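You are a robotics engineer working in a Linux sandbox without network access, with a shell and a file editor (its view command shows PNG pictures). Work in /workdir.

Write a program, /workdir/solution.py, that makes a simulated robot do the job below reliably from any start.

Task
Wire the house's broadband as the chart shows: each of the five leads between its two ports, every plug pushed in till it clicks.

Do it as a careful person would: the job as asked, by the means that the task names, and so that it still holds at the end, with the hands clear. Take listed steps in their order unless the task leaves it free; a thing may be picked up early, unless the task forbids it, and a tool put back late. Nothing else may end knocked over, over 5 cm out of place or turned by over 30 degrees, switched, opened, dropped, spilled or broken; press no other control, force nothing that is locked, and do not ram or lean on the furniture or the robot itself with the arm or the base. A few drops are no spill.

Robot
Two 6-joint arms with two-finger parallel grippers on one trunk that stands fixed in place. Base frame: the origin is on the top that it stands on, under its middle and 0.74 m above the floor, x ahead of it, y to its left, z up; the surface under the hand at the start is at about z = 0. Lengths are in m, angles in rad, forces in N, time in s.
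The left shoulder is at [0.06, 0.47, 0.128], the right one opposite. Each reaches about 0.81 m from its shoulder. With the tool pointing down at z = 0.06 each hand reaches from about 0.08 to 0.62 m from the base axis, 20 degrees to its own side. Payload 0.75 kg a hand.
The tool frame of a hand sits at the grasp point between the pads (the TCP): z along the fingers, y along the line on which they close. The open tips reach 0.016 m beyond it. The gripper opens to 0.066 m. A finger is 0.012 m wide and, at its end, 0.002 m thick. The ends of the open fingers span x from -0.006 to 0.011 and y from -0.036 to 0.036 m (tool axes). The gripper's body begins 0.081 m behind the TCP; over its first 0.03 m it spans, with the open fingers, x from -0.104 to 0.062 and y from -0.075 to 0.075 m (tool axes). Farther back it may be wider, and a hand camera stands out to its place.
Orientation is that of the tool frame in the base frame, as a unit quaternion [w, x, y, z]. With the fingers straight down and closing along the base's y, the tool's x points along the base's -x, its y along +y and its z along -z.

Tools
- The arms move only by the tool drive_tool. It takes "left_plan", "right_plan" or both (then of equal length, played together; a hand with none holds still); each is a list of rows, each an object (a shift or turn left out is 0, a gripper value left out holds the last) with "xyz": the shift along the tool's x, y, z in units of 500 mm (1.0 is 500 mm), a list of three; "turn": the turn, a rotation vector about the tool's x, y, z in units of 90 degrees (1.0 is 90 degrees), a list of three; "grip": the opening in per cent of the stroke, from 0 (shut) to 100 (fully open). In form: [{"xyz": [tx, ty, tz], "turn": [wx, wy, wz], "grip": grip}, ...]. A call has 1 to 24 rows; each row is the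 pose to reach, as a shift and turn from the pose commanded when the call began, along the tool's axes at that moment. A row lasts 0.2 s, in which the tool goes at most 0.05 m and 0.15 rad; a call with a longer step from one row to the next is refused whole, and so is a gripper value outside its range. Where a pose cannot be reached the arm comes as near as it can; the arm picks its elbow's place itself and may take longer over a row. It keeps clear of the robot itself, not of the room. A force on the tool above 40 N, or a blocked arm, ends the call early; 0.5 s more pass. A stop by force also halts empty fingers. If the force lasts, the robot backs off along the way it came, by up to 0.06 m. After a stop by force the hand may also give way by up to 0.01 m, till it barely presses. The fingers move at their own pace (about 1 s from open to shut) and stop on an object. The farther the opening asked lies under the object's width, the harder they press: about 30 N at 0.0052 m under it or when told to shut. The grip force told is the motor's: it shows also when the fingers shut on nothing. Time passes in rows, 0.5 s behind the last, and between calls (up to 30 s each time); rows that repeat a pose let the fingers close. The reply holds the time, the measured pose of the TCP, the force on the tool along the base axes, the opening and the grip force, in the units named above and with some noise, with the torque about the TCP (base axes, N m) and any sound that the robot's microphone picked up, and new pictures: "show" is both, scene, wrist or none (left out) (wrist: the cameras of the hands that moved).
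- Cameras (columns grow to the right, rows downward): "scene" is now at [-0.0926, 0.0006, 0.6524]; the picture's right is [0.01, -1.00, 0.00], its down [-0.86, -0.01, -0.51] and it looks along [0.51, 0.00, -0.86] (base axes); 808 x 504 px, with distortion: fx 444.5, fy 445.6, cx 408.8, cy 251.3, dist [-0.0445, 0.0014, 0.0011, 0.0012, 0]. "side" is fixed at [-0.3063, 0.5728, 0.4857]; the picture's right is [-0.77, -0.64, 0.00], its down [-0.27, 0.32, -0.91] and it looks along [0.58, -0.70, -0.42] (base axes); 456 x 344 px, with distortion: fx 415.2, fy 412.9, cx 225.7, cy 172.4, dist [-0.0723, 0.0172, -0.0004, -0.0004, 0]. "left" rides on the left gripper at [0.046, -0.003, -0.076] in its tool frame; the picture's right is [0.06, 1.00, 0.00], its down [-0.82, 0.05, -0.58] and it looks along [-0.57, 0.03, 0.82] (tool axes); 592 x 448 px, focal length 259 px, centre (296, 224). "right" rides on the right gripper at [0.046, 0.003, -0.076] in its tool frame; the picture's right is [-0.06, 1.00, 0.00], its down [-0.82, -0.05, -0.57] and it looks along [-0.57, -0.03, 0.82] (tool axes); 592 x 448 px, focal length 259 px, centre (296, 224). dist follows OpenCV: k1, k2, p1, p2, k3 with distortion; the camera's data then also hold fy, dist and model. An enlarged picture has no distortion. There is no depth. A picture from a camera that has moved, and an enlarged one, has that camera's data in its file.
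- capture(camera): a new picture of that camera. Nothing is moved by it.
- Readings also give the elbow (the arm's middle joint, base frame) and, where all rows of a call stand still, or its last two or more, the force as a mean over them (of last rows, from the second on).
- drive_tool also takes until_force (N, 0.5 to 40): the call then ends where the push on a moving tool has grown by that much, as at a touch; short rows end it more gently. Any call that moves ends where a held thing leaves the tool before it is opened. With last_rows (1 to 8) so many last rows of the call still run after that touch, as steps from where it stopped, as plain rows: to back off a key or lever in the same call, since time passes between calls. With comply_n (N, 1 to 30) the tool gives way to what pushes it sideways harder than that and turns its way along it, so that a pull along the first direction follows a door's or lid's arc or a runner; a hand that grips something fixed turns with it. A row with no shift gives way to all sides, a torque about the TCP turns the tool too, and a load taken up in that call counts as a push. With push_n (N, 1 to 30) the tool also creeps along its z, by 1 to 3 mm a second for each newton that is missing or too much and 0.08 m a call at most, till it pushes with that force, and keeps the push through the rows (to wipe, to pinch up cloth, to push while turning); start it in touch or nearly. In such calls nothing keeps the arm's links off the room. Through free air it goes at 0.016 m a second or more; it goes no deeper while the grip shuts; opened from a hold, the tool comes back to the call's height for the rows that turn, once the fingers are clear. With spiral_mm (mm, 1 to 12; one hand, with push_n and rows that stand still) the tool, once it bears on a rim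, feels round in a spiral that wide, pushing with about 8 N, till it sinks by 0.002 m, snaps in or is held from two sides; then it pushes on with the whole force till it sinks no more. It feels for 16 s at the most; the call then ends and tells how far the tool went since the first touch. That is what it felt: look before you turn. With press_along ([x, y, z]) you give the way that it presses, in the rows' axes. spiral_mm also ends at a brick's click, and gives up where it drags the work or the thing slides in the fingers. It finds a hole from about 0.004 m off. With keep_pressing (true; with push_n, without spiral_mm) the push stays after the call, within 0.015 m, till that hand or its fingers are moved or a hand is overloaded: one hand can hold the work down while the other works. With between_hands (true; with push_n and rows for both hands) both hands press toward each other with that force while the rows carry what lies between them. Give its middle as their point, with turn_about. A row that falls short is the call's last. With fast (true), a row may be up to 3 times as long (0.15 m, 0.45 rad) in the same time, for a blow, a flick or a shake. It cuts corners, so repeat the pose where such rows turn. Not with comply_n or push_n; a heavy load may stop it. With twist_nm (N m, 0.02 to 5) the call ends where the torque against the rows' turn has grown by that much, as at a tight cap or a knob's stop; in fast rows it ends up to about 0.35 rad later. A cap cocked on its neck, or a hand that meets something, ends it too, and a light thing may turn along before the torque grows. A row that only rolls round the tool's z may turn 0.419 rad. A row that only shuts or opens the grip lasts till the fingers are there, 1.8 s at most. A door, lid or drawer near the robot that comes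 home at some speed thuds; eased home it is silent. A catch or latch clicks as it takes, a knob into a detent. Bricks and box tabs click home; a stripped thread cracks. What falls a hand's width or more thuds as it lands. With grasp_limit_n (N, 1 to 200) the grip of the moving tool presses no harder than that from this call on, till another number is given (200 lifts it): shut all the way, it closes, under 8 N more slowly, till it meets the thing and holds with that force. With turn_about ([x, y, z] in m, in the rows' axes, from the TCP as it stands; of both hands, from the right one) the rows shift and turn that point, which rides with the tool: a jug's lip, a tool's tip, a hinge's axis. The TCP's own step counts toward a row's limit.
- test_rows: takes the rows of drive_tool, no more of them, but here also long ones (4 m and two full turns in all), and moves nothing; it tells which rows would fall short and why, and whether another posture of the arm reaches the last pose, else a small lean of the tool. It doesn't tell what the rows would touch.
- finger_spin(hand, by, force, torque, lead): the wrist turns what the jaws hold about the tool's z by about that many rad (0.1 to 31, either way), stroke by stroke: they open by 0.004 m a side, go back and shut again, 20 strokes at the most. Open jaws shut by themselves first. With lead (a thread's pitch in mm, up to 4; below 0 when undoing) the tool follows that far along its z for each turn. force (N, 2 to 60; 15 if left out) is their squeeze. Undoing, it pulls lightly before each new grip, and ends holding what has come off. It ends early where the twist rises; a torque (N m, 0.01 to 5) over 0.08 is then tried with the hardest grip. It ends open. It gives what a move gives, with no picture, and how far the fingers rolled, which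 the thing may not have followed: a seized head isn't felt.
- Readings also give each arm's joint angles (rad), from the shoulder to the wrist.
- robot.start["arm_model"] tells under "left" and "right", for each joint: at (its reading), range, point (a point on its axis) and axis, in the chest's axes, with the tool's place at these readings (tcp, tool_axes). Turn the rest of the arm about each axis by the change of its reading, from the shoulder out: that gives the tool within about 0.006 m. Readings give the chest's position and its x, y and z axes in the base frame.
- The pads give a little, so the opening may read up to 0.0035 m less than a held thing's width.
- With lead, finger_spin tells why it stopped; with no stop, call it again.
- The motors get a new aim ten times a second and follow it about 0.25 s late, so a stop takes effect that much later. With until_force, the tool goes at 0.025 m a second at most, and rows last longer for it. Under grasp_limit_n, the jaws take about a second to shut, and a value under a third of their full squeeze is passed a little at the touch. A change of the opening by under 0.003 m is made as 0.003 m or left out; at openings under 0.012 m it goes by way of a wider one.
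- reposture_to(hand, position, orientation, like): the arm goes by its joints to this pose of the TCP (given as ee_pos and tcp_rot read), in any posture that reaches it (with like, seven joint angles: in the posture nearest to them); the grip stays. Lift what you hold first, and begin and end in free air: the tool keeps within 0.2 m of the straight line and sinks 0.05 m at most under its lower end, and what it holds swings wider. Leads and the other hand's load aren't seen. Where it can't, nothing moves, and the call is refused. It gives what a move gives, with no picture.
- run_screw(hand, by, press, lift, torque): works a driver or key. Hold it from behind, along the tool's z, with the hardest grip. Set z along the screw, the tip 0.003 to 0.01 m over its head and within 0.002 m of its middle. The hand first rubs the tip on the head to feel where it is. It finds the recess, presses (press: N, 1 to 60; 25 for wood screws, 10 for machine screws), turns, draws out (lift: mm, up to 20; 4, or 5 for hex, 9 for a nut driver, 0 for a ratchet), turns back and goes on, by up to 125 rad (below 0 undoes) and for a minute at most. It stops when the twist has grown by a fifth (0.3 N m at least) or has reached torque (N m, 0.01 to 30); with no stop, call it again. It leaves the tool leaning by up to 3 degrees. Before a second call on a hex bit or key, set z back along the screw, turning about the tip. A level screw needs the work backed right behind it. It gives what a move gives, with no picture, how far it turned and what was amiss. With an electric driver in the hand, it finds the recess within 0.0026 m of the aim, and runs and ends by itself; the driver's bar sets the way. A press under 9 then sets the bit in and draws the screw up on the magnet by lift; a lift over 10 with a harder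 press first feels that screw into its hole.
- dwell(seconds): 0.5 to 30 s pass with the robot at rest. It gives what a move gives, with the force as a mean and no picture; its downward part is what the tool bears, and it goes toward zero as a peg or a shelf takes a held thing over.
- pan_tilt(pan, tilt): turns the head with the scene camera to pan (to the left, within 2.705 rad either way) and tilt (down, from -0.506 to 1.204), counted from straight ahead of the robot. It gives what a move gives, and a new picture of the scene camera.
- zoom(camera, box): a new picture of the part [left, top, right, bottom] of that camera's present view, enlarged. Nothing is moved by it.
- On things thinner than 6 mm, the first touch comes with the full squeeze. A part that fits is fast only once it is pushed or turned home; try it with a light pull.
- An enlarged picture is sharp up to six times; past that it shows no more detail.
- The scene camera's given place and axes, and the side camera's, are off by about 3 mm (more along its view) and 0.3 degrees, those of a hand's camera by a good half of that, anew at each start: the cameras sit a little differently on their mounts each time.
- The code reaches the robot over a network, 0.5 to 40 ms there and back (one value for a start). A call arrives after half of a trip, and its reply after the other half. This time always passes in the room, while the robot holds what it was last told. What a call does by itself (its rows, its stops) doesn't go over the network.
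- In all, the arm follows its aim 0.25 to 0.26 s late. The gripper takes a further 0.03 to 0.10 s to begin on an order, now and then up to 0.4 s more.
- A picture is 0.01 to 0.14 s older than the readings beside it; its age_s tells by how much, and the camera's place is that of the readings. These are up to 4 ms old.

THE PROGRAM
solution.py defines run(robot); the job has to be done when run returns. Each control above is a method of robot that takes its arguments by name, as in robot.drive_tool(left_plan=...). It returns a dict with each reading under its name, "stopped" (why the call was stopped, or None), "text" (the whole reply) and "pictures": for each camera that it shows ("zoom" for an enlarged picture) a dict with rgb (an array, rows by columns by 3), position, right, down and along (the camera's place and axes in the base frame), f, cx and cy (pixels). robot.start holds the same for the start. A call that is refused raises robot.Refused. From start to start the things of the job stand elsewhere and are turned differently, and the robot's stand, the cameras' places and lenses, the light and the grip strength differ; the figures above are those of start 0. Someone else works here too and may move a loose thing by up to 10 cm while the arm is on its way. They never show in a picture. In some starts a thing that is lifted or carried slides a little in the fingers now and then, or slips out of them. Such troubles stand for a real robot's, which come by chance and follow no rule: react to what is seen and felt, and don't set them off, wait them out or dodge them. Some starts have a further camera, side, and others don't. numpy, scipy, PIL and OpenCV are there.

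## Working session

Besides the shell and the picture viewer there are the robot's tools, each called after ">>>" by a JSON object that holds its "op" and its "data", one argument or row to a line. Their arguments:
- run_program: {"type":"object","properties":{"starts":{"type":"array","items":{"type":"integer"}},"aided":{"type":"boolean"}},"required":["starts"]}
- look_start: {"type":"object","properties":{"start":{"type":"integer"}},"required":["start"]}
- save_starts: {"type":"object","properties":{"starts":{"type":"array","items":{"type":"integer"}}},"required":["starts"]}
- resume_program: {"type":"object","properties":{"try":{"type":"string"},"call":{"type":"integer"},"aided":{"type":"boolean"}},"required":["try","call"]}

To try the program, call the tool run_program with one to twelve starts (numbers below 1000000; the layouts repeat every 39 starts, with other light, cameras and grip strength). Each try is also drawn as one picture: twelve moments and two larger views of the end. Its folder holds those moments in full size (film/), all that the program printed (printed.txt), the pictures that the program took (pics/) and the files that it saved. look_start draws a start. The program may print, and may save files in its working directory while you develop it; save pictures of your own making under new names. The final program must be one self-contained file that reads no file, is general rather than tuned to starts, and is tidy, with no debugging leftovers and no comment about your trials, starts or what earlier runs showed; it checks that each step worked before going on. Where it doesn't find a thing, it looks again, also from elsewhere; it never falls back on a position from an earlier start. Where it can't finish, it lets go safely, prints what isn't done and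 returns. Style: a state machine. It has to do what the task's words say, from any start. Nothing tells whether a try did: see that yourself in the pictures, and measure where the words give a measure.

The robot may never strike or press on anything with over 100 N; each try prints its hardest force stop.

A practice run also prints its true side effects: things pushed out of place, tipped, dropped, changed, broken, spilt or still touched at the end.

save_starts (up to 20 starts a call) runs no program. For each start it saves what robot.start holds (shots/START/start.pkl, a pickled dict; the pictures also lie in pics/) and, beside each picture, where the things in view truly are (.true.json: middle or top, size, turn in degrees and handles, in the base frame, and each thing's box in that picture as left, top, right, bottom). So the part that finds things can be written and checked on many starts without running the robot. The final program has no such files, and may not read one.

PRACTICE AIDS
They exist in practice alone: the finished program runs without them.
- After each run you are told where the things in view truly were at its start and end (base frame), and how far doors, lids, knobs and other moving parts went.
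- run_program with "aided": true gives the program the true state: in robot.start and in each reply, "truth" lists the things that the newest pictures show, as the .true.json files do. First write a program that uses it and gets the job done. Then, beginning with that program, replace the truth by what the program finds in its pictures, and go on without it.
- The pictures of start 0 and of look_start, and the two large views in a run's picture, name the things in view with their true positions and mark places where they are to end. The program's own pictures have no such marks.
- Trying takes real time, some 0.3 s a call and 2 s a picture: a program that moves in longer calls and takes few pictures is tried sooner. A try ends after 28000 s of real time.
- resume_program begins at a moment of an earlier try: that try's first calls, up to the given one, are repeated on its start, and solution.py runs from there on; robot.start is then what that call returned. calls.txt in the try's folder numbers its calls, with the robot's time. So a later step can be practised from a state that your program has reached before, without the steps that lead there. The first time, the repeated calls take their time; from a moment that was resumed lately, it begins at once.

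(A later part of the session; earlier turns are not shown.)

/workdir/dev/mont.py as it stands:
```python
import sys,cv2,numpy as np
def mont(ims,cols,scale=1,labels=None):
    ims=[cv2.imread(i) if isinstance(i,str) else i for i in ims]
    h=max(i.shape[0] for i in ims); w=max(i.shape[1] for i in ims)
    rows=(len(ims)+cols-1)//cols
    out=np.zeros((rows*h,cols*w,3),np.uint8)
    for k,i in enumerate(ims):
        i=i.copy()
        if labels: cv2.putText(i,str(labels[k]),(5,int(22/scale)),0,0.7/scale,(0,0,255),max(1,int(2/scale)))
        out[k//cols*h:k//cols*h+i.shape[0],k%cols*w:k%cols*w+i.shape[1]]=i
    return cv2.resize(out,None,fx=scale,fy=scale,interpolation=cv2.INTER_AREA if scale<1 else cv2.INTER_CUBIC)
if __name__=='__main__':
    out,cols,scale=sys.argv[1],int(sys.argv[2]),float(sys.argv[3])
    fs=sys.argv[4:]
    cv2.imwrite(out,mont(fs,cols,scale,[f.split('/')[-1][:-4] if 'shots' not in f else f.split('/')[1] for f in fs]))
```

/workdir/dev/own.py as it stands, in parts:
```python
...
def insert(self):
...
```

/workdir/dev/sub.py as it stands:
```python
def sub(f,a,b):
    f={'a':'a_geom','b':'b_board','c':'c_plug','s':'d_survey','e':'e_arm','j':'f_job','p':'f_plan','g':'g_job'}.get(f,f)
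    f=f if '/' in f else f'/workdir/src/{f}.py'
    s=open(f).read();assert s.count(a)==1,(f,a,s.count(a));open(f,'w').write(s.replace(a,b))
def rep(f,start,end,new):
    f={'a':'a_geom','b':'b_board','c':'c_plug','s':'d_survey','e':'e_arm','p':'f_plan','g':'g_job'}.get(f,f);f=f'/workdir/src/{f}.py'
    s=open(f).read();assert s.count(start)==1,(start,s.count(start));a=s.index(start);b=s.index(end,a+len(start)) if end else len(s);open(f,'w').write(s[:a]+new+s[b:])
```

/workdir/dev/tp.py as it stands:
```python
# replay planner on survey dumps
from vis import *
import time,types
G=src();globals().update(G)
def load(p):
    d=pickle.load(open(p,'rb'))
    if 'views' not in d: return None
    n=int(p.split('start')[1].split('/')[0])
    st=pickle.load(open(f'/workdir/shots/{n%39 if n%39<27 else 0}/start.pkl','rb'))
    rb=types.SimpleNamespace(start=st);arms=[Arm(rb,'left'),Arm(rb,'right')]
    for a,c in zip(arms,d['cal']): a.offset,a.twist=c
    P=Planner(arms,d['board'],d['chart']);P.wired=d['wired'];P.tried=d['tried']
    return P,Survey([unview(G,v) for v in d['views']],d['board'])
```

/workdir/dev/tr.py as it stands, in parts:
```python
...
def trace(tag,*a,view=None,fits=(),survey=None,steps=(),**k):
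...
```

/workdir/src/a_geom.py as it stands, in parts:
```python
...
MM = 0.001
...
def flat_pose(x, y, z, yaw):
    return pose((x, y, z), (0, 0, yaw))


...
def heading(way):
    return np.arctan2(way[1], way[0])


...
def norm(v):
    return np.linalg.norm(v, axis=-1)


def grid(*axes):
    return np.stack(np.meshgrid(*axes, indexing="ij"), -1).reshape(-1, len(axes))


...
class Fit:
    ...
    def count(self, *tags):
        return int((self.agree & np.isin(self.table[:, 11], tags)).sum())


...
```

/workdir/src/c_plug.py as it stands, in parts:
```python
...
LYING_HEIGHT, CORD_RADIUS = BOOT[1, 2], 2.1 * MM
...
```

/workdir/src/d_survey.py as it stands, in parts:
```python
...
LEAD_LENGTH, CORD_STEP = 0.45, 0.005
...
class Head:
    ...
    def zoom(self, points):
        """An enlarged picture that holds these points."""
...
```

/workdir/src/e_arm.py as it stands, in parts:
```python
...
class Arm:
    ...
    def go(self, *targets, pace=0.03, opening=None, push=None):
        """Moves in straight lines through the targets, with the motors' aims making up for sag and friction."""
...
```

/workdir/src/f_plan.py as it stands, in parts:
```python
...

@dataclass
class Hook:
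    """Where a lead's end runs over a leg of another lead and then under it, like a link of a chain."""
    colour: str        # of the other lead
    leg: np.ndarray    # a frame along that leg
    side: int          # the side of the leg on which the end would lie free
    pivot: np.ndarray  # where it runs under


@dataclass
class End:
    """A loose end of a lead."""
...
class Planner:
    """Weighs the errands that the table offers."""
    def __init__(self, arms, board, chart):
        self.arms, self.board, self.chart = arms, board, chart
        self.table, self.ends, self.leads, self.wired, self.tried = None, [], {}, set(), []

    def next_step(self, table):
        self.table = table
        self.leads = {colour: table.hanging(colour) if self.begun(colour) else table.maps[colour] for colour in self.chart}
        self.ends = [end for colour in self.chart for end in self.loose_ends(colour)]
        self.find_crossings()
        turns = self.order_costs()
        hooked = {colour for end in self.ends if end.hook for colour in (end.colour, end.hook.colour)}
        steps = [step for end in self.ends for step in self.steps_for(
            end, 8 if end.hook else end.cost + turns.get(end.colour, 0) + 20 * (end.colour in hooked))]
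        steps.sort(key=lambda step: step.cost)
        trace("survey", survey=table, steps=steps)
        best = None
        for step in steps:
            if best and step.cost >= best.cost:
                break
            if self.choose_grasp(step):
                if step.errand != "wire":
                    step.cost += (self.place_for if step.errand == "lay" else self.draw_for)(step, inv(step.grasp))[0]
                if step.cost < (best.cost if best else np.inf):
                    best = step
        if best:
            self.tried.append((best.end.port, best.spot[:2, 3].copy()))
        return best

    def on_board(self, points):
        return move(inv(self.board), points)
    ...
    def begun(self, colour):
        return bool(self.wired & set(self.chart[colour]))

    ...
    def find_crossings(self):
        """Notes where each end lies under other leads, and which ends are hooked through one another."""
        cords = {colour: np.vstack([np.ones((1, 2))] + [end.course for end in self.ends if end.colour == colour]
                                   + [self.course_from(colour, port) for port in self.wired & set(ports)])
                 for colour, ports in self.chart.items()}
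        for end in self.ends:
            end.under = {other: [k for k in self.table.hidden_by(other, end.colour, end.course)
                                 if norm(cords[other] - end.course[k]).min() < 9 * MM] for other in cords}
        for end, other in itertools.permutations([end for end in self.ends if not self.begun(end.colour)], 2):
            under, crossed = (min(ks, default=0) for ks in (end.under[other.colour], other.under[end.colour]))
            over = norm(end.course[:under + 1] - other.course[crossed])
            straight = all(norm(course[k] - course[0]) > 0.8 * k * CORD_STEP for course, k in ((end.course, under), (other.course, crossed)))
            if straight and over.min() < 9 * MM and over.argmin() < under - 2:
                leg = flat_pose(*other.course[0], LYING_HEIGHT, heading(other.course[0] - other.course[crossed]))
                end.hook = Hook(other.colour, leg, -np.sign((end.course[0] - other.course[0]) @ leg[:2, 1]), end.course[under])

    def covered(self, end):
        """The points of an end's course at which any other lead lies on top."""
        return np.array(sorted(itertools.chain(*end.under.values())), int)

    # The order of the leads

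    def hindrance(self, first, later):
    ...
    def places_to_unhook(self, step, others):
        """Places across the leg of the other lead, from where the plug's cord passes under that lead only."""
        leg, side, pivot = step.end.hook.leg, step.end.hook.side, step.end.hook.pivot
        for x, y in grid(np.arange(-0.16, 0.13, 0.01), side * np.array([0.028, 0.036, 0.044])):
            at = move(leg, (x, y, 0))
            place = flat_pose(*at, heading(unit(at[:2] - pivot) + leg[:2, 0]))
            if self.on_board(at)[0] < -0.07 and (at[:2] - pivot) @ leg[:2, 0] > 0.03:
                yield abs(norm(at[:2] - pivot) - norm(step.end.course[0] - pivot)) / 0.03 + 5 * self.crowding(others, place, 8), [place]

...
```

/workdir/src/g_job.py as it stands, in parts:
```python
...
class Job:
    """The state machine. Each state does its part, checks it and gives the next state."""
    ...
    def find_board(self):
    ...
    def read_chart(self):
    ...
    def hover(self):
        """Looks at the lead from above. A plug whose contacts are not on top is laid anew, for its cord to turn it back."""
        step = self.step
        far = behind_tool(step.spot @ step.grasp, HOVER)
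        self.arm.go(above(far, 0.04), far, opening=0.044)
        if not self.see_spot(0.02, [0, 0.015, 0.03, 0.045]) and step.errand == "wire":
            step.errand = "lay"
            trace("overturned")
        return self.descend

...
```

View /workdir/dev/v/m.png

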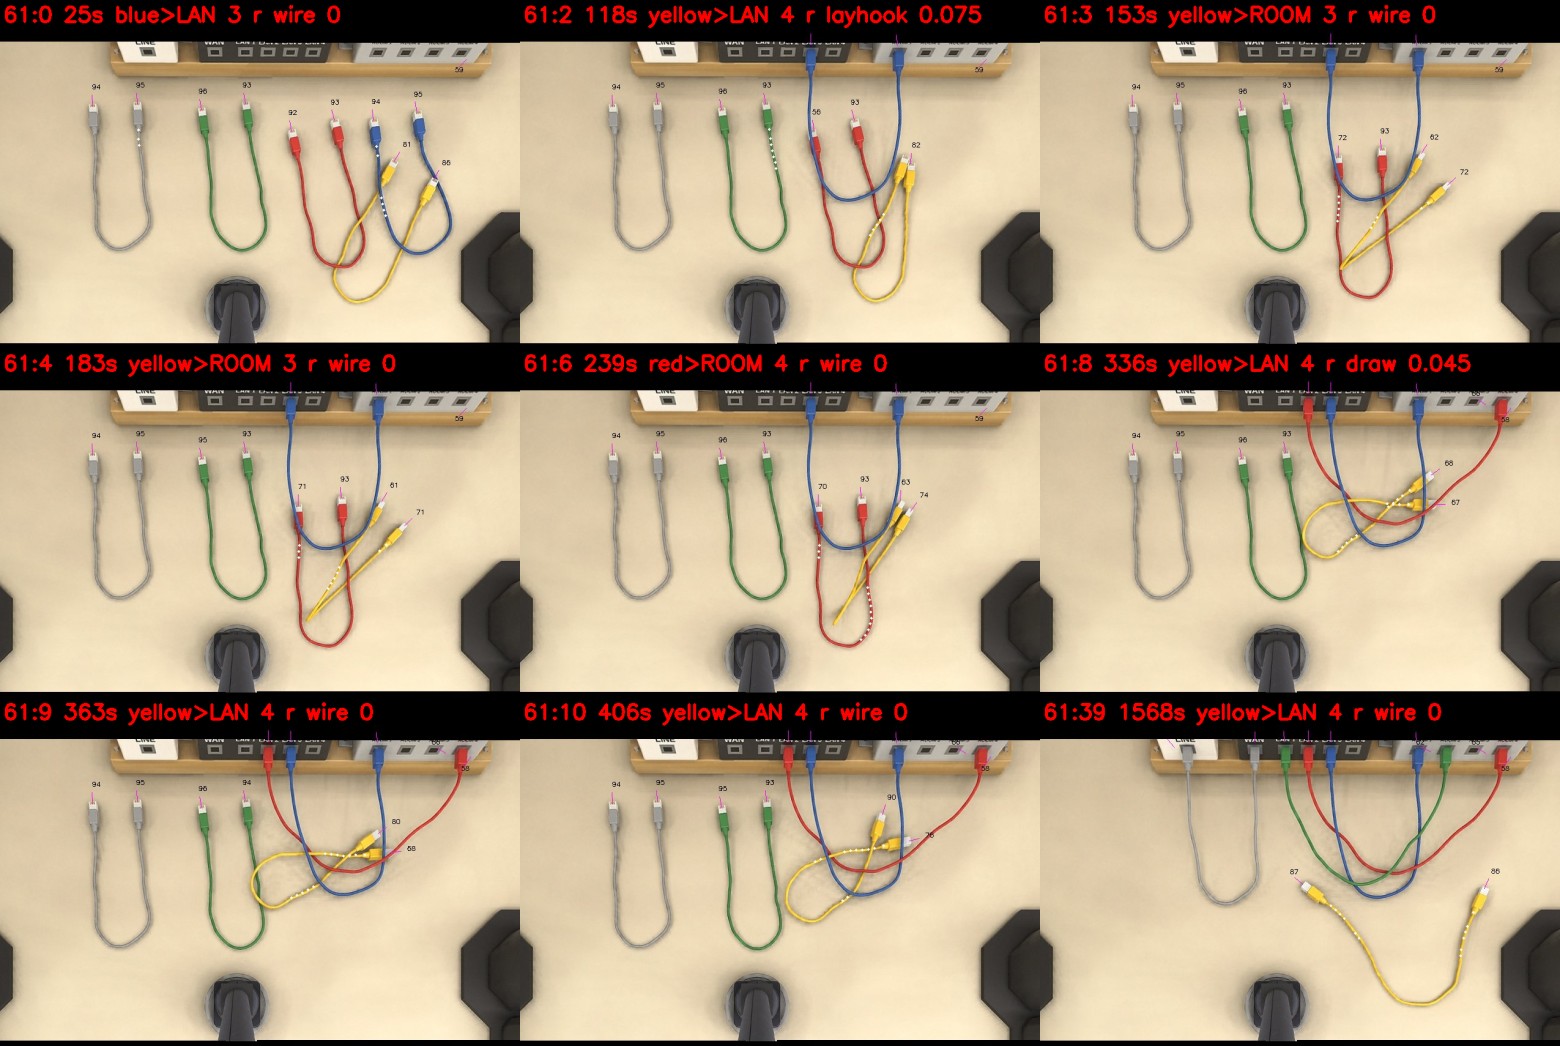

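```bash
cd /workdir && python3 - <<'E'
import cv2,re,numpy as np
L=open('runs/056_start61/log.txt').read().split('\n')
S=[l.split()[-1] for l in L if re.match(r'\s+[\d.]+ survey',l)]
ims=[cv2.imread(f'runs/056_start61/{S[k]}_survey.jpg') for k in (0,1,2,3)]
print(ims[0].shape)
cv2.imwrite('dev/v/m.png',np.hstack([cv2.resize(i[60:560,540:900],None,fx=1.1,fy=1.1) for i in ims]))
E
cat dev/tl.py; cat dev/rs2.py; cat dev/tr.py; cat dev/sub.py
```

```text
(590, 1000, 3)
from tp import *
from mont import mont
import time
seen={};ims=[];labs=[]
for run in sorted(glob.glob('/workdir/runs/0[4-9]*_start*')):
    for p in sorted(glob.glob(run+'/s00*.pkl')):
        if 'views' in pickle.load(open(p,'rb')): seen[int(run.split('start')[1])]=p;break
if len(sys.argv)>1:
    seen={}
    for a in sys.argv[1:]:
        r,ks=a.split(':');fs=sorted(glob.glob(f'/workdir/runs/{r}/*survey.jpg'))
        for k in eval('['+ks+']'): seen[r[9:]+':%d'%k]=fs[k].replace('_survey.jpg','.pkl')
for n,p in seen.items():
    P,S=load(p);t=time.time();s=P.next_step(S);t=time.time()-t
    if not s: print(n,None);continue
    d='%s %s %s %s %s%d c%.1f'%(n,s.end.colour,s.end.port,s.arm.side[0],s.errand,s.behind*1000,s.cost)
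    print(d,[(e.colour,e.port) for e in P.ends if e.hook],'%.1fs'%t)
    if s.end.hook or len(sys.argv)>1:
        im=np.zeros(S.places.shape,np.float32)
        for j,t in enumerate(S.tones): im[S.source==j]=sample(t.view.rgb,t.view.pixels(move(inv(t.view.T),S.places)))[S.source==j]
        im=np.ascontiguousarray(im[::-1,::-1,::-1].astype(np.uint8));X=lambda p:(int((S.ys[-1]-p[1])*1000),int((S.xs[-1]-p[0])*1000))
        cv2.circle(im,X(move(s.spot,GRASPED)),7,(255,255,255),2)
        if s.errand!='wire':
            T=(P.place_for if s.errand=='lay' else P.draw_for)(s,inv(s.grasp))[1]@inv(s.grasp)
            cv2.arrowedLine(im,X(move(T,[-.024,0,0])),X(move(T,[.013+s.behind*(s.errand=='lay'),0,0])),(255,0,255),2)
        u,v=X([P.board[0,3]+.03,s.spot[1,3]]);u=min(max(u,190),im.shape[1]-190)
        ims.append(im[v:v+420,u-190:u+190]);labs.append(d)
cv2.imwrite('/workdir/dev/v/m.png',mont(ims,4,.95,labs))
import types
MODEL={'left': {'at': [1.07163, 0.45396, 0.0, 0.7491, -0.00017, 1.95774, 1.06605], 'range': [[-3.05433, 3.05433], [-1.81514, 1.22173], [0.0, 0.0], [0.03491, 3.10669], [-3.05433, 3.05433], [-1.8326, 2.19911], [-3.05433, 3.05433]], 'point': [[0.06, 0.47, -0.048], [0.06, 0.47, 0.0], [0.06, 0.47, 0.0], [0.1486, 0.3075, 0.2435], [0.2379, 0.1437, 0.3155], [0.2826, 0.0618, 0.3514], [0.2817, 0.0635, 0.2467]], 'axis': [[0.0, 0.0, -1.0], [0.878, 0.4787, 0.0], [0.0, 0.0, 0.0], [0.878, 0.4787, 0.0], [-0.4467, 0.8192, -0.3596], [0.8779, 0.4788, 0.0002], [0.009, -0.0168, 0.9998]], 'slides': [False, False, False, False, False, False, False], 'tcp': [0.2809, 0.0651, 0.1517], 'tool_axes': [[-1.0, 0.0046, 0.0083], [0.0048, 0.9998, 0.0168], [-0.0082, 0.0168, -0.9998]]}, 'right': {'at': [0.68399, 0.02566, 0.0, 1.43204, -0.00017, 1.6989, 0.6805], 'range': [[-3.05433, 3.05433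], [-1.81514, 1.22173], [0.0, 0.0], [0.03491, 3.10669], [-3.05433, 3.05433], [-1.8326, 2.19911], [-3.05433, 3.05433]], 'point': [[0.06, -0.47, -0.048], [0.06, -0.47, 0.0], [0.06, -0.47, 0.0], [0.1121, -0.4275, 0.2984], [0.2661, -0.3019, 0.321], [0.3431, -0.2391, 0.3322], [0.3419, -0.2402, 0.2275]], 'axis': [[0.0, 0.0, 1.0], [-0.6319, 0.775, 0.0], [0.0, 0.0, 0.0], [-0.6319, 0.775, 0.0], [0.7701, 0.6279, 0.1127], [-0.6319, 0.775, -0.0002], [-0.0116, -0.0097, -0.9999]], 'slides': [False, False, False, False, False, False, False], 'tcp': [0.3409, -0.2411, 0.1325], 'tool_axes': [[-0.9999, -0.0027, 0.0108], [-0.0028, 1.0, -0.0097], [-0.0108, -0.0097, -0.9999]]}}
class _R:
    def __init__(s,r):
        s.r=r;s.start=dict(r.start);s.start['arm_model']=MODEL
        s.start['pictures']={k:r.capture(camera=k)['pictures'][k] for k in ('left','right')}
    def __getattr__(s,k): return getattr(s.r,k)
_ns2=Planner.next_step
def _y(self,table):
    if not self.tried:
        self.wired|={p for c,ps in self.chart.items() for p in ps if table.shows_plug(c,port_pose(self.board,p))>.5}
    return _ns2(self,table)
Planner.next_step=_y
MOST_ROUNDS=10
def run(robot): Job(_R(robot)).run()
_sp=sight_ports
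def sight_ports(view,hidden,camera,board,ports,spread):
    fit=_sp(view,hidden,camera,board,ports,spread)
    if len(ports)>1:
        trace('calshare',fit.share(),fit.agree.sum());fit.agree=fit.visible.copy()
    return fit
import pickle,time,re
np.set_printoptions(precision=2,suppress=True,linewidth=250)
LOG=open('log.txt','w');NS=[0];NOW=[0.]
def _f(a):
    if isinstance(a,np.ndarray) and a.shape==(6,): return '['+' '.join('%.1f'%v for v in np.r_[a[:3]*1000,a[3:]/DEG])+']'
    if isinstance(a,(float,np.floating)): return '%.3g'%a
    return str(a)
def trace(tag,*a,view=None,fits=(),survey=None,steps=(),**k):
    s=''
    if tag=='nudge':
        print('      %.1f nudge'%NOW[0],*['['+' '.join('%.1f'%v for v in x*1000)+']' for x in a],file=LOG,flush=True);return
    if view is not None:
        im=np.ascontiguousarray(view.rgb[...,::-1].astype(np.uint8))
        for fit in fits:
            px=view.pixels(move(fit.T,fit.table[:,:3]))
            for p,v,g in zip(px,fit.visible,fit.agree):
                if abs(p).max()<5000: cv2.circle(im,(int(p[0]*8),int(p[1]*8)),8,(0,255,0) if g else (255,0,255) if v else (255,128,0),-1,cv2.LINE_AA,3)
        NS[0]+=1;s='s%03d'%NS[0];cv2.imwrite('%s_%s.jpg'%(s,tag),im,[1,80])
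    if survey is not None:
        im=np.zeros(survey.places.shape,np.float32)
        for j,t in enumerate(survey.tones):
            m=sample(t.view.rgb,t.view.pixels(move(inv(t.view.T),survey.places)))
            use=(survey.source==j)|((survey.source<0)&t.view.inside(t.view.pixels(move(inv(t.view.T),survey.places))))
            im[use]=m[use]
        im=np.ascontiguousarray(im[::-1,::-1,::-1].astype(np.uint8))
        P=lambda p:(int((survey.ys[-1]-p[1])*1000),int((survey.xs[-1]-p[0])*1000))
        for c,ps in survey.plugs.items():
            for p in ps:
                cv2.line(im,P(move(p.T,[.013,0,0])),P(move(p.T,[.03,0,0])),(255,0,255),1);cv2.putText(im,'%d'%(p.score*100),P(move(p.T,[.04,0,0])),0,.35,(0,0,0),1)
        for t in steps[:14]:
            if t.behind: cv2.circle(im,P(t.spot[:3,3]),2,(255,255,255),-1)
        NS[0]+=1;s='s%03d'%NS[0];cv2.imwrite('%s_%s.jpg'%(s,tag),im[90:,60:-60],[1,85])
        a=[' | '.join('%s>%s %s%d %.1f'%(t.end.colour[:4],t.end.port,t.errand,t.behind*1000,t.cost) for t in steps[:12])]
    print(('' if tag in('state','step','trouble') else '   ')+'%.1f'%NOW[0],tag,*map(_f,a),s,file=LOG,flush=True)
_note=Arm.note
def _n(self,reply):
    _note(self,reply);NOW[0]=reply['time_s']
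    for l in reply['text'].split('\n'):
        if not re.match(r'(left_|right_|time_s|chest|head p|left joints|right joints|stops so|stopped in|$)',l) and NOW[0]>0: trace('text',l[:200])
Arm.note=_n
_go=Arm.go
def _g(self,*t,**k):
    q0=self.q;r=_go(self,*t,**k);c=self.chain
    q=c.inverse(self.read,self.q);qt=c.inverse(self.as_read(t[-1]),self.q);qa=c.inverse(self.aim,self.q)
    if q is not None and qt is not None and qa is not None:
        F=lambda x:'['+' '.join('%.0f'%v for v in x*1000)+']'
        print('      %.1f go'%NOW[0],self.side[0],'moved',F(q-q0),'err',F(q-qt),'lead',F(qa-q),'tcp',F((self.tool-t[-1])[:3,3]),'q',np.round(q,2),file=LOG,flush=True)
    return r
Arm.go=_g

def _dump(name):
    f=globals()[name]
    def g(tones,*a):
        v=tones.view
        pickle.dump(dict(name=name,png=cv2.imencode('.png',v.rgb.astype(np.uint8))[1],f=v.f,centre=v.centre,T=v.T,hidden=None if tones.hidden is None else cv2.imencode('.png',tones.hidden.astype(np.uint8))[1],white=WH[0],args=a),open('s%03d.pkl'%(NS[0]+1),'wb'))
        return f(tones,*a)
    globals()[name]=g
WH=[0];_ti=Tones.__init__
def _t(self,view,white,*a): WH[0]=white;_ti(self,view,white,*a)
Tones.__init__=_t
for n in ('find_lying','find_held','find_cord'): _dump(n)
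_ns=Planner.next_step
def _x(self,table):
    pickle.dump(dict(views=[dict(png=cv2.imencode('.png',t.view.rgb.astype(np.uint8))[1],f=t.view.f,centre=t.view.centre,T=t.view.T) for t in table.tones],board=self.board,chart=self.chart,wired=self.wired,tried=self.tried,cal=[(a.offset,a.twist) for a in self.arms]),open('s%03d.pkl'%(NS[0]+1),'wb'))
    return _ns(self,table)
Planner.next_step=_x
def sub(f,a,b):
    f={'a':'a_geom','b':'b_board','c':'c_plug','s':'d_survey','e':'e_arm','j':'f_job','p':'f_plan','g':'g_job'}.get(f,f)
    f=f if '/' in f else f'/workdir/src/{f}.py'
    s=open(f).read();assert s.count(a)==1,(f,a,s.count(a));open(f,'w').write(s.replace(a,b))
def rep(f,start,end,new):
    f={'a':'a_geom','b':'b_board','c':'c_plug','s':'d_survey','e':'e_arm','p':'f_plan','g':'g_job'}.get(f,f);f=f'/workdir/src/{f}.py'
    s=open(f).read();assert s.count(start)==1,(start,s.count(start));a=s.index(start);b=s.index(end,a+len(start)) if end else len(s);open(f,'w').write(s[:a]+new+s[b:])
```

View /workdir/dev/v/m.png

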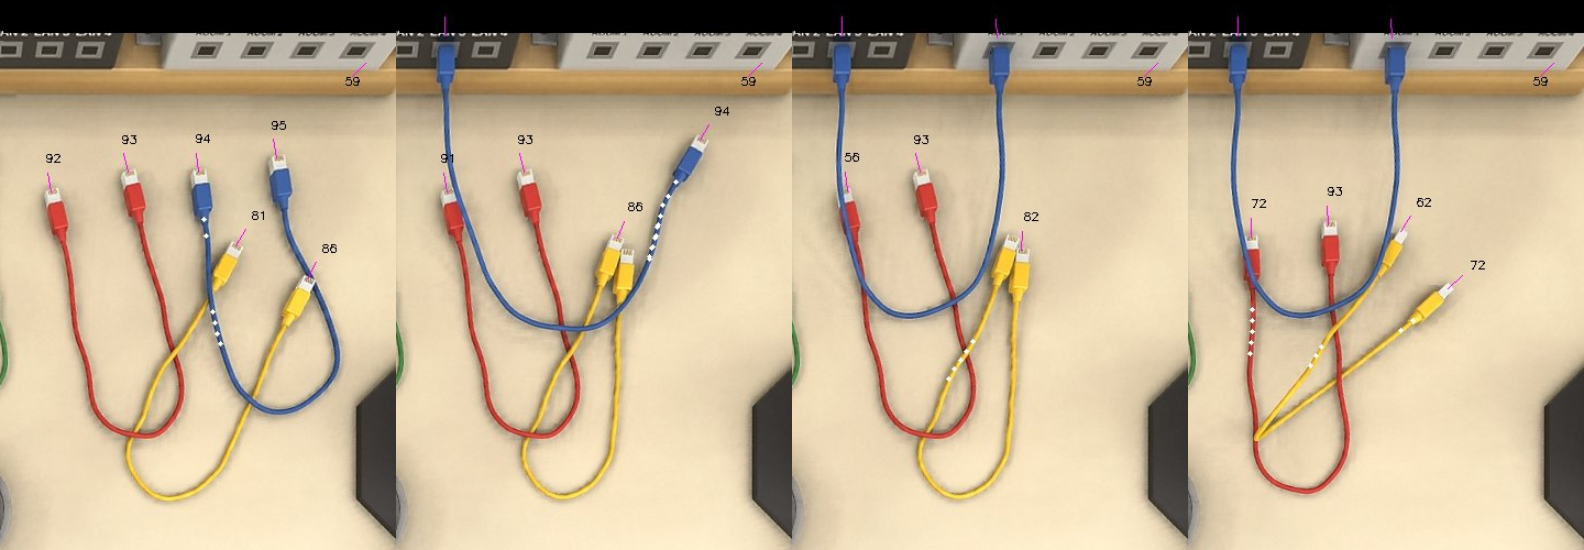

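```bash
cd /workdir && awk '$1>=117 && $1<=185' runs/056_start61/log.txt | grep -v " go " | cut -c1-260; grep -n "" runs/056_start61/calls.txt | tail -5; cat dev/tp.py | head -40
```

```text
118.5 state survey 
   118.5 survey yell>LAN 4 lay75 13.7 | yell>LAN 4 lay65 14.6 | yell>LAN 4 lay85 16.0 | yell>LAN 4 lay55 16.1 | yell>LAN 4 lay45 18.0 | gree>ROOM 2 wire0 23.6 | gree>ROOM 2 lay0 25.1 | gree>ROOM 2 lay30 25.3 | gree>ROOM 2 lay45 25.5 | gree>ROOM 2 lay55 25.7 | 
118.5 step yellow LAN 4 right layhook 0.075 
118.5 state hover 
   125.5 cord 0.788 [-7.3 -3.0 10.0 -0.0 0.0 5.0] s022
125.5 state descend 
   129.7 cord 0.729 [0.0 1.5 -0.0 -0.0 0.0 0.0] s023
   131.3 down [0.2 0.1 0.1 0.0 0.0 0.0] [0.2 0.5 2.2] 
   132.8 down [0.7 -0.6 -0.3 0.0 0.0 0.0] [-0.1  0.6  2. ] 
   134.0 down [-0.3 -0.4 1.3 0.0 0.0 0.0] [-2.6 -0.5  9.6] 
134.0 state grasp 
   134.9 width 0.0035 
134.9 state lift 
137.8 state lay_down 
   137.8 lay [ 0.14 -0.16  0.02] 0.109 
145.2 state let_go 
146.1 state withdraw 
153.4 state survey 
   153.4 survey yell>ROOM 3 wire0 23.5 | yell>ROOM 3 lay0 25.0 | yell>ROOM 3 lay30 25.2 | red>ROOM 4 wire0 26.6 | yell>LAN 4 lay115 26.7 | yell>LAN 4 lay125 27.2 | yell>ROOM 3 lay45 27.4 | red>LAN 2 draw55 27.7 | yell>LAN 4 lay135 27.7 | grey>WAN wire0 27.8 | 
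153.4 step yellow ROOM 3 right wire 0 
153.4 state hover 
   160.1 plug 0.907 False 0.777 [7.7 -6.4 -6.4 -1.7 -16.4 0.6] s025
   160.1 plug 0.752 False 0.653 [-11.2 -6.1 10.0 -1.3 -1.6 0.2] s026
   160.1 plug 0.591 False 0.677 [-26.9 -3.4 22.7 -2.4 2.7 -4.2] s027
   160.1 plug 0.417 False 0.794 [-42.8 -5.3 38.4 -22.2 34.6 -0.8] s028
   160.1 overturned 
160.1 state descend 
   171.2 plug 0.373 False 0.8 [-7.1 7.4 1.6 25.5 33.9 -1.1] s029
171.2 trouble descend the yellow lead is not where it was seen 
171.2 state recover 
175.4 state let_go 
176.2 state withdraw 
182.6 state survey 
   182.6 survey yell>ROOM 3 wire0 23.8 | yell>ROOM 3 lay0 25.3 | yell>ROOM 3 lay30 25.5 | yell>LAN 4 lay125 27.2 | yell>LAN 4 lay115 27.5 | yell>ROOM 3 lay45 27.7 | yell>LAN 4 lay135 27.7 | grey>WAN wire0 27.8 | red>ROOM 4 wire0 27.9 | yell>LAN 4 lay145 28.3 |
182.6 step yellow ROOM 3 right wire 0 
182.6 state hover 
846:846 1602.6 s drive_tool
847:847 1606.6 s drive_tool
848:848 1610.5 s drive_tool
849:849 1610.5 s zoom
850:850 1610.5 s zoom
# replay planner on survey dumps
from vis import *
import time,types
G=src();globals().update(G)
def load(p):
    d=pickle.load(open(p,'rb'))
    if 'views' not in d: return None
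    n=int(p.split('start')[1].split('/')[0])
    st=pickle.load(open(f'/workdir/shots/{n%39 if n%39<27 else 0}/start.pkl','rb'))
    rb=types.SimpleNamespace(start=st);arms=[Arm(rb,'left'),Arm(rb,'right')]
    for a,c in zip(arms,d['cal']): a.offset,a.twist=c
    P=Planner(arms,d['board'],d['chart']);P.wired=d['wired'];P.tried=d['tried']
    return P,Survey([unview(G,v) for v in d['views']],d['board'])
```

```bash
cd /workdir && cat src/a_geom.py | sed -n 1,110p; cat dev/build.py; sed -n 838,850p runs/056_start61/calls.txt; grep -n "survey" runs/056_start61/log.txt | tail -3 | cut -c1-200
```

```text
import itertools
from contextlib import suppress
from dataclasses import dataclass

import cv2
import numpy as np
from scipy import ndimage
from scipy.optimize import linear_sum_assignment
from scipy.spatial.transform import Rotation

MM = 0.001
DEG = np.pi / 180


# ------------------------------------------------------------------ geometry

def rot(vector):
    return Rotation.from_rotvec(vector).as_matrix()


def rotvec(matrix):
    return Rotation.from_matrix(matrix).as_rotvec()


def pose(position=(0, 0, 0), turn=(0, 0, 0)):
    """A 4 x 4 pose from a position and a rotation vector or matrix."""
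    T = np.eye(4)
    T[:3, :3] = turn if np.ndim(turn) == 2 else rot(turn)
    T[:3, 3] = position
    return T


def flat_pose(x, y, z, yaw):
    return pose((x, y, z), (0, 0, yaw))


def inv(T):
    return pose(-T[:3, :3].T @ T[:3, 3], T[:3, :3].T)


def move(T, points):
    return np.asarray(points) @ T[:3, :3].T + T[:3, 3]


def difference(A, B):
    """Shift and turn that take pose A to pose B, along the axes of A."""
    D = inv(A) @ B
    return np.r_[D[:3, 3], rotvec(D[:3, :3])]


def stepped(T, step):
    return T @ pose(step[:3], step[3:])


def spread_at(T, spread):
    """The covariance of a small step in one frame, given its spreads in a frame that lies at T in it."""
    R = T[:3, :3]
    A = np.block([[R, np.cross(T[:3, 3], R.T).T], [np.zeros((3, 3)), R]]) * spread
    return A @ A.T


def heading(way):
    return np.arctan2(way[1], way[0])


def yaw_of(T):
    return heading(T[:3, 0])


def unit(v):
    return v / np.maximum(np.linalg.norm(v, axis=-1, keepdims=True), 1e-12)


def norm(v):
    return np.linalg.norm(v, axis=-1)


def grid(*axes):
    return np.stack(np.meshgrid(*axes, indexing="ij"), -1).reshape(-1, len(axes))


def blur(image, sigma):
    return cv2.GaussianBlur(np.asarray(image, np.float32), (0, 0), sigma)


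def logs(rgb):
    return np.log(np.asarray(rgb, np.float32) + 5)


class View:
    """A picture without distortion, and the pose that is read for its camera."""

    def __init__(self, picture):
        self.rgb = np.asarray(picture["rgb"], np.float32)[..., :3]
        self.height, self.width = self.rgb.shape[:2]
        self.f = float(picture["f"])
        self.centre = np.array([picture["cx"], picture["cy"]], float) - 0.5
        axes = np.array([picture["right"], picture["down"], picture["along"]], float).T
        self.T = pose(picture["position"], rot(rotvec(axes)))

    def pixels(self, points):
        """Where points, given in the camera's frame, fall in the picture."""
        return self.f * points[..., :2] / np.maximum(points[..., 2:], 1e-3) + self.centre

    def inside(self, pixels, margin=1):
        u, v = pixels[..., 0], pixels[..., 1]
        return (u >= margin) & (u <= self.width - 1 - margin) & (v >= margin) & (v <= self.height - 1 - margin)


def sample(image, pixels):
import sys,glob,re
final='--final' in sys.argv
parts=[open(f).read() for f in sorted(glob.glob('/workdir/src/*.py'))]
extra=[open('/workdir/dev/'+f).read() for f in sys.argv[1:] if f[0]!='-']
s=''.join(parts)
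if final:
    s=''.join(l for l in s.splitlines(True) if not l.strip().startswith('trace('))
    assert 'trace' not in s
elif not any('def trace' in e for e in extra): s+='\n\ndef trace(*a,**k): pass\n'
s+=''.join('\n\n'+e for e in extra)
compile(s,'solution.py','exec')
open('/workdir/solution.py','w').write(s)
838 1587.3 s zoom
839 1589.4 s drive_tool
840 1591.1 s drive_tool
841 1592.2 s drive_tool
842 1595.1 s drive_tool
843 1599.1 s drive_tool
844 1600.4 s drive_tool
845 1601.7 s drive_tool
846 1602.6 s drive_tool
847 1606.6 s drive_tool
848 1610.5 s drive_tool
849 1610.5 s zoom
850 1610.5 s zoom
1331:   1568.2 survey yell>LAN 4 wire0 33.6 | yell>LAN 4 lay0 35.1 | yell>LAN 4 lay45 35.5 | yell>ROOM 3 lay30 35.6 | yell>LAN 4 lay55 35.7 | yell>LAN 4 lay65 35.9 | yell>ROOM 3 lay55 36.0 | yell>LAN 
1361:1610.5 state survey 
1362:1610.5 trouble survey too many tries 
```

```bash
cd /workdir && cp -r src dev/src_old7 && cd dev && python3 - <<'E'
from sub import *
rep('p','@dataclass\nclass Hook:','@dataclass\nclass End:','''@dataclass
class Hook:
    """A leg that a lead's end has to be carried across: that of another lead, through which it is hooked like a link
    of a chain, or its own, so that the lead turns over like a page."""
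    colour: str        # of the leg's lead
    leg: np.ndarray    # a frame along that leg
    beyond: float      # how far to the left of the leg the end is to lie
    pivot: np.ndarray  # the point about which it swings


''')
rep('p','''        for end, other in itertools.permutations([end for end in self.ends if not self.begun(end.colour)], 2):''','''    def covered(self, end):''','''        for end, other in itertools.permutations([end for end in self.ends if not self.begun(end.colour)], 2):
            if end.colour == other.colour:
                under, crossed, gap = len(end.course) // 2, len(other.course) // 3, 0.11
                hooked = self.overturned.count(end.colour) > 1 and end.plug is not None
            else:
                under, crossed, gap = *(min(ks, default=0) for ks in (end.under[other.colour], other.under[end.colour])), 0.036
                over = norm(end.course[:under + 1] - other.course[crossed])
                hooked = over.min() < 9 * MM and over.argmin() < under - 2 and all(
                    norm(course[k] - course[0]) > 0.8 * k * CORD_STEP for course, k in ((end.course, under), (other.course, crossed)))
            if hooked:
                leg = flat_pose(*other.course[0], LYING_HEIGHT, heading(other.course[0] - other.course[crossed]))
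                end.hook = Hook(other.colour, leg, -gap * np.sign((end.course[0] - other.course[0]) @ leg[:2, 1]), end.course[under])

''')
sub('p','''        self.table, self.ends, self.leads, self.wired, self.tried = None, [], {}, set(), []
''','''        self.table, self.ends, self.leads, self.wired, self.tried, self.overturned = None, [], {}, set(), [], []
''')
sub('p','''        leg, side, pivot = step.end.hook.leg, step.end.hook.side, step.end.hook.pivot
        for x, y in grid(np.arange(-0.16, 0.13, 0.01), side * np.array([0.028, 0.036, 0.044])):''','''        leg, pivot = step.end.hook.leg, step.end.hook.pivot
        for x, y in grid(np.arange(-0.16, 0.13, 0.01), step.end.hook.beyond * np.array([0.78, 1, 1.22])):''')
sub('g','''            step.errand = "lay"
            trace("overturned")''','''            step.errand = "lay"
            self.plan.overturned.append(step.end.colour)
            trace("overturned")''')
sub('p','''            self.tried.append((best.end.port, best.spot[:2, 3].copy()))
''','''            self.tried.append((best.end.port, best.spot[:2, 3].copy()))
            if best.end.hook:
                self.overturned = [colour for colour in self.overturned if colour != best.end.colour]
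''')
E
cat > x2.py <<'E'
_pi=Planner.__init__
def _p(self,*a): _pi(self,*a);self.overturned=['yellow']*2
Planner.__init__=_p
MOST_ROUNDS=5
_ld=Job.lay_down
def snap(job,tag):
    v=job.head.zoom(grid([0.0,0.42],[-0.42,0.15],[0]));trace(tag,view=v)
def _l(self):
    if not self.step.end.hook: return _ld(self)
    arm=self.arm;go=arm.go
    def g(*t,**k):
        for T in t: go(T,**k);snap(self,'film')
    arm.go=g
    try: return _ld(self)
    finally: del arm.go
_l.__name__='lay_down';Job.lay_down=_l
E
cd .. && python3 dev/build.py tr.py rs2.py x2.py
```

```text
(no output)
```

>>> {"op": "resume_program", "data": {
  "try": "056_start61",
  "call": 848
}}

```text
start 61: the program ran to its end; ended at 1621 s after 16 calls; force stops 0; side effects: none; picture: runs/057_start61/film.png
truly, at the start (base frame, m): grey lead middle [0.19, 0.191, 0.003]; grey plug middle [0.312, 0.233, 0.006], turned -87.0 degrees; grey plug middle [0.315, 0.161, 0.006], turned -87.0 degrees; blue lead middle [0.177, -0.288, 0.006]; blue plug middle [0.289, -0.225, 0.006], turned -82.0 degrees; blue plug middle [0.302, -0.296, 0.006], turned -81.0 degrees; green lead middle [0.188, 0.001, 0.003]; green plug middle [0.306, 0.055, 0.006], turned -82.0 degrees; green plug middle [0.316, -0.017, 0.006], turned -82.0 degrees; yellow lead middle [0.099, -0.222, 0.004]; yellow plug middle [0.225, -0.245, 0.007], turned -118.0 degrees; yellow plug middle [0.195, -0.311, 0.006], turned -117.0 degrees; red lead middle [0.159, -0.157, 0.004]; red plug middle [0.272, -0.094, 0.006], turned -77.0 degrees; red plug middle [0.289, -0.163, 0.006], turned -76.0 degrees; wiring chart middle [0.591, -0.126, 0.173], turned -92.0 degrees
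truly, at the end (base frame, m): grey lead middle [0.254, 0.082, 0.028]; grey plug middle [0.374, 0.135, 0.054], turned -90.0 degrees; grey plug middle [0.374, 0.034, 0.054], turned -90.0 degrees; blue lead middle [0.257, -0.158, 0.028]; blue plug middle [0.374, -0.08, 0.054], turned -89.0 degrees; blue plug middle [0.373, -0.212, 0.054], turned -91.0 degrees; green lead middle [0.264, -0.133, 0.034]; green plug middle [0.374, -0.012, 0.054], turned -89.0 degrees; green plug middle [0.374, -0.254, 0.054], turned -91.0 degrees; yellow lead middle [0.084, -0.163, 0.005]; yellow plug middle [0.179, -0.298, 0.006], turned 53.0 degrees; yellow plug middle [0.198, -0.026, 0.006], turned 127.0 degrees; red lead middle [0.274, -0.189, 0.031]; red plug middle [0.374, -0.046, 0.054], turned -89.0 degrees; red plug middle [0.373, -0.337, 0.054], turned -92.0 degrees
find_board: the ports were not found
Not done: no lead is wired.
```

```bash
cd /workdir && cat > dev/mkb.py <<'E'
# writes dev/brd.py: the board and chart of an earlier try, for resuming
import sys,pickle,glob
for p in sorted(glob.glob(f'/workdir/runs/{sys.argv[1]}/s0*.pkl')):
    d=pickle.load(open(p,'rb'))
    if 'views' in d: break
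open('/workdir/dev/brd.py','w').write(f"def find_board(v): return np.array({d['board'].tolist()})\ndef read_chart(v,b): return {d['chart']!r}\n")
E
python3 dev/mkb.py 056_start61; cat dev/brd.py; python3 dev/build.py tr.py rs2.py brd.py x2.py
```

```text
def find_board(v): return np.array([[0.999993363433827, 0.0036432244369815916, -2.0012008784583338e-06, 0.38467564150950706], [-0.003643223144892252, 0.9999932593751755, 0.000456211935343587, -0.044888809800227254], [3.6632698607104896e-06, -0.0004562016168415746, 0.9999998959333276, 0.05502831683866627], [0.0, 0.0, 0.0, 1.0]])
def read_chart(v,b): return {'grey': ['LINE', 'WAN'], 'blue': ['LAN 3', 'ROOM 1'], 'green': ['LAN 1', 'ROOM 2'], 'yellow': ['LAN 4', 'ROOM 3'], 'red': ['LAN 2', 'ROOM 4']}
```

>>> {"op": "resume_program", "data": {
  "try": "056_start61",
  "call": 848
}}

```text
start 61: the program ran to its end; ended at 1855 s after 139 calls; force stops 0; side effects: none; picture: runs/058_start61/film.png
truly, at the start (base frame, m): grey lead middle [0.19, 0.191, 0.003]; grey plug middle [0.312, 0.233, 0.006], turned -87.0 degrees; grey plug middle [0.315, 0.161, 0.006], turned -87.0 degrees; blue lead middle [0.177, -0.288, 0.006]; blue plug middle [0.289, -0.225, 0.006], turned -82.0 degrees; blue plug middle [0.302, -0.296, 0.006], turned -81.0 degrees; green lead middle [0.188, 0.001, 0.003]; green plug middle [0.306, 0.055, 0.006], turned -82.0 degrees; green plug middle [0.316, -0.017, 0.006], turned -82.0 degrees; yellow lead middle [0.099, -0.222, 0.004]; yellow plug middle [0.225, -0.245, 0.007], turned -118.0 degrees; yellow plug middle [0.195, -0.311, 0.006], turned -117.0 degrees; red lead middle [0.159, -0.157, 0.004]; red plug middle [0.272, -0.094, 0.006], turned -77.0 degrees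; red plug middle [0.289, -0.163, 0.006], turned -76.0 degrees; wiring chart middle [0.591, -0.126, 0.173], turned -92.0 degrees
truly, at the end (base frame, m): grey lead middle [0.254, 0.082, 0.028]; grey plug middle [0.374, 0.135, 0.054], turned -90.0 degrees; grey plug middle [0.374, 0.034, 0.054], turned -90.0 degrees; blue lead middle [0.257, -0.158, 0.028]; blue plug middle [0.374, -0.08, 0.054], turned -89.0 degrees; blue plug middle [0.373, -0.212, 0.054], turned -91.0 degrees; green lead middle [0.264, -0.133, 0.034]; green plug middle [0.374, -0.012, 0.054], turned -89.0 degrees; green plug middle [0.374, -0.254, 0.054], turned -91.0 degrees; yellow lead middle [0.086, -0.177, 0.005]; yellow plug middle [0.186, -0.205, 0.01], turned -114.0 degrees; yellow plug middle [0.209, -0.232, 0.009], turned -118.0 degrees; red lead middle [0.274, -0.189, 0.031]; red plug middle [0.374, -0.046, 0.054], turned -89.0 degrees; red plug middle [0.373, -0.337, 0.054], turned -92.0 degrees
survey: too many tries
Not done: the yellow lead is not in ROOM 3.
Not done: the yellow lead is not in LAN 4.
```

```bash
cd /workdir && cat > dev/fm.py <<'E'
import sys,cv2,glob
sys.path.insert(0,'/workdir/dev')
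from mont import mont
fs=sorted(glob.glob(f'/workdir/runs/{sys.argv[1]}/s*_film.jpg')+glob.glob(f'/workdir/runs/{sys.argv[1]}/s*_survey.jpg'))
if len(sys.argv)>2: fs=eval('fs[%s]'%sys.argv[2])
ims=[cv2.imread(f) for f in fs]
ims=[cv2.resize(i[90:,330:] if 'survey' in f else i,(390,290),interpolation=cv2.INTER_AREA) for i,f in zip(ims,fs)]
cv2.imwrite('/workdir/dev/v/m.png',mont(ims,4,1,[f.split('/')[-1] for f in fs]))
E
python3 dev/fm.py 058_start61; grep -E "step|trouble|overturned| lay " runs/058_start61/log.txt | cut -c1-200
```

```text
1632.7 step yellow LAN 4 right layhook 0 
   1659.9 lay [ 0.08 -0.34  0.02] 0.082 
1683.6 step yellow LAN 4 right wire 0 
   1691.1 overturned 
   1709.1 lay [ 0.12 -0.26  0.02] 0.082 
1722.6 step yellow LAN 4 right wire 0 
   1729.9 overturned 
   1748.0 lay [ 0.13 -0.23  0.02] 0.082 
1761.7 step yellow ROOM 3 right layhook 0.185 
   1798.3 lay [ 0.08 -0.14  0.01] 0.219 
1819.4 step yellow ROOM 3 right lay 0.055 
   1840.0 lay [ 0.12 -0.19  0.02] 0.089 
1854.5 trouble survey too many tries 
```

View /workdir/dev/v/m.png

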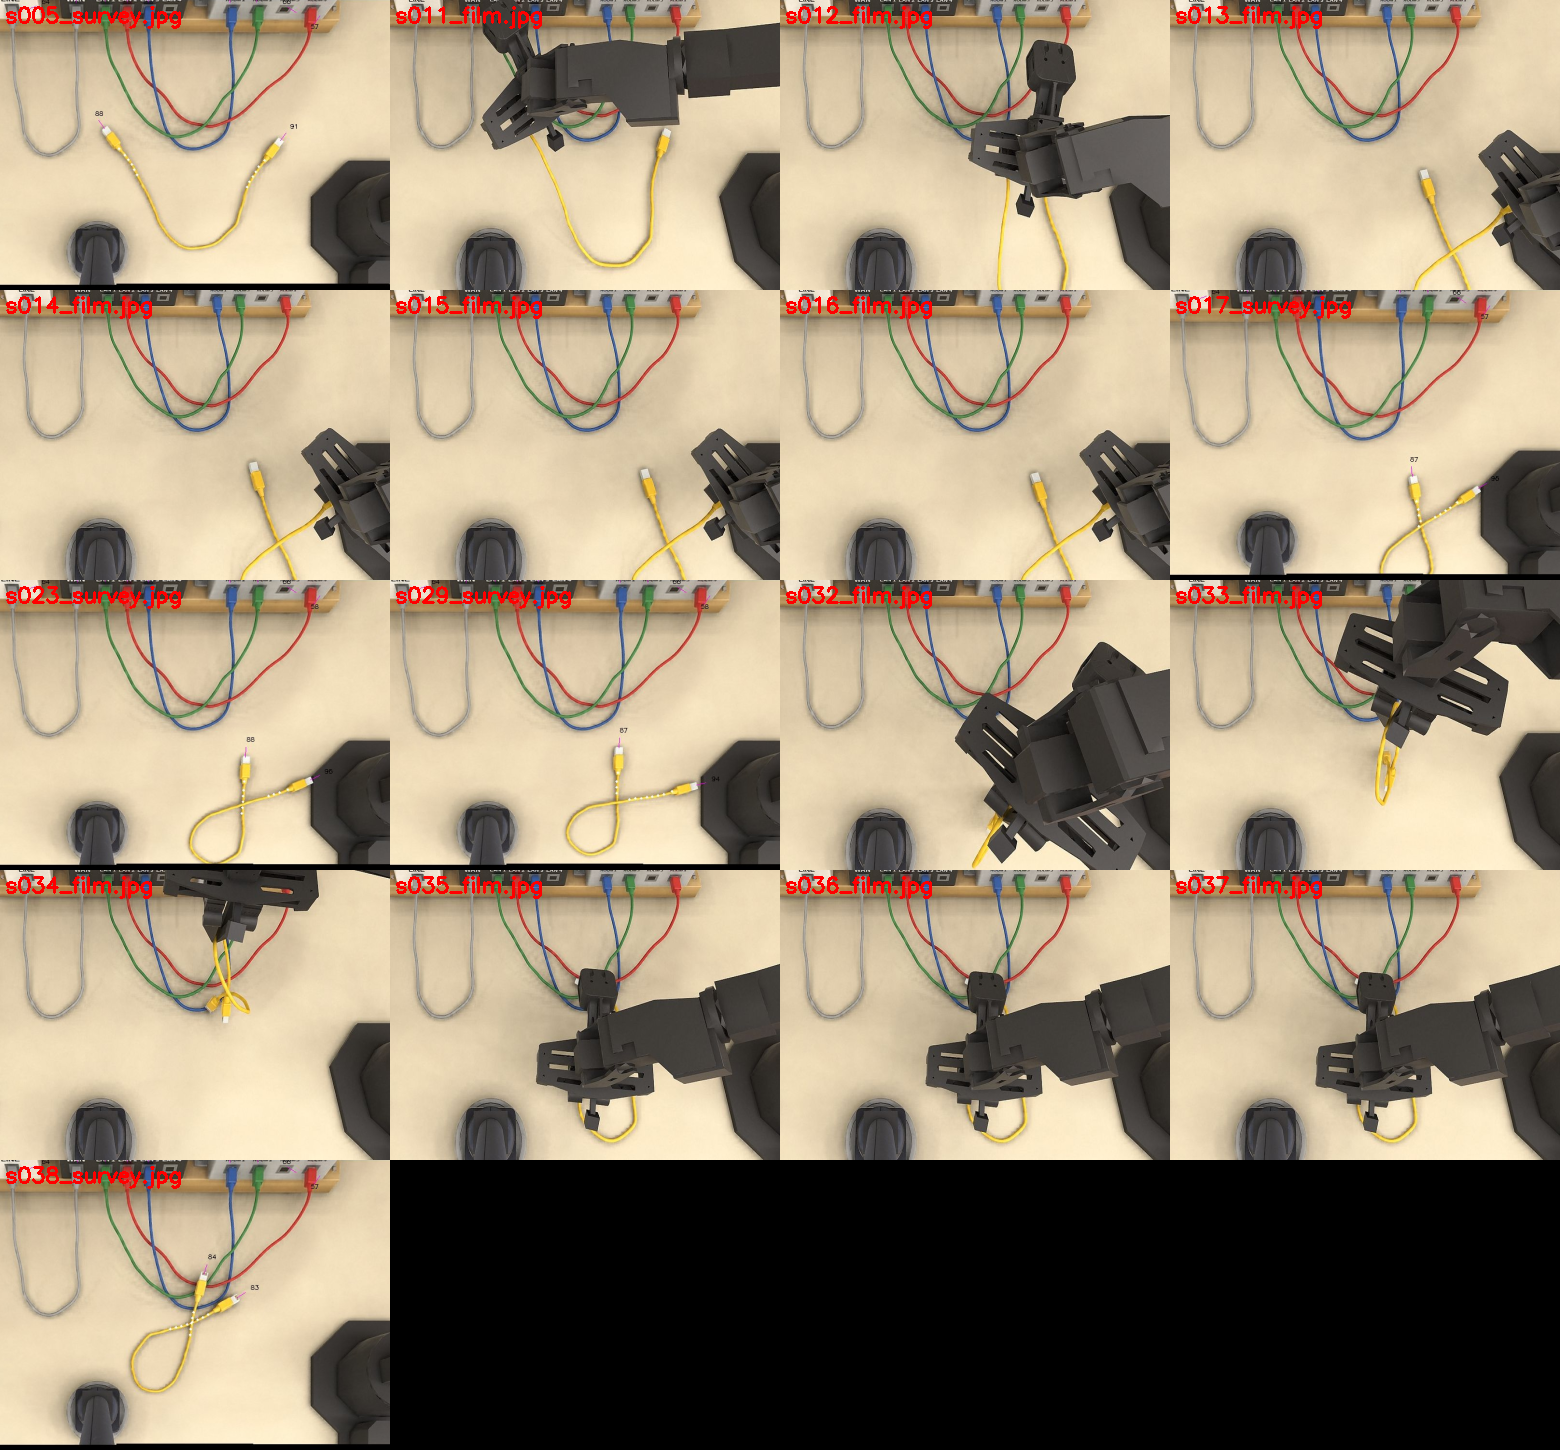

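```bash
cd /workdir && ls runs/058_start61/pics | tail -4; ls runs/058_start61/film; python3 - <<'E'
import cv2,glob,numpy as np
fs=sorted(glob.glob('runs/058_start61/pics/*.png'))
a=cv2.imread(fs[-2]);b=cv2.imread('runs/058_start61/s038_survey.jpg')[200:520,480:800]
print(a.shape)
cv2.imwrite('dev/v/m.png',np.hstack([a,cv2.resize(b,(a.shape[0],a.shape[0]))]))
E
```

```text
989_zoom.json
989_zoom.png
993_zoom.json
993_zoom.png
00_1607s.png
01_1615s.png
02_1615s.png
03_1616s.png
04_1616s.png
05_1634s.png
06_1634s.png
07_1720s.png
08_1720s.png
09_1812s.png
10_1812s.png
11_1855s.png
(448, 592, 3)
```

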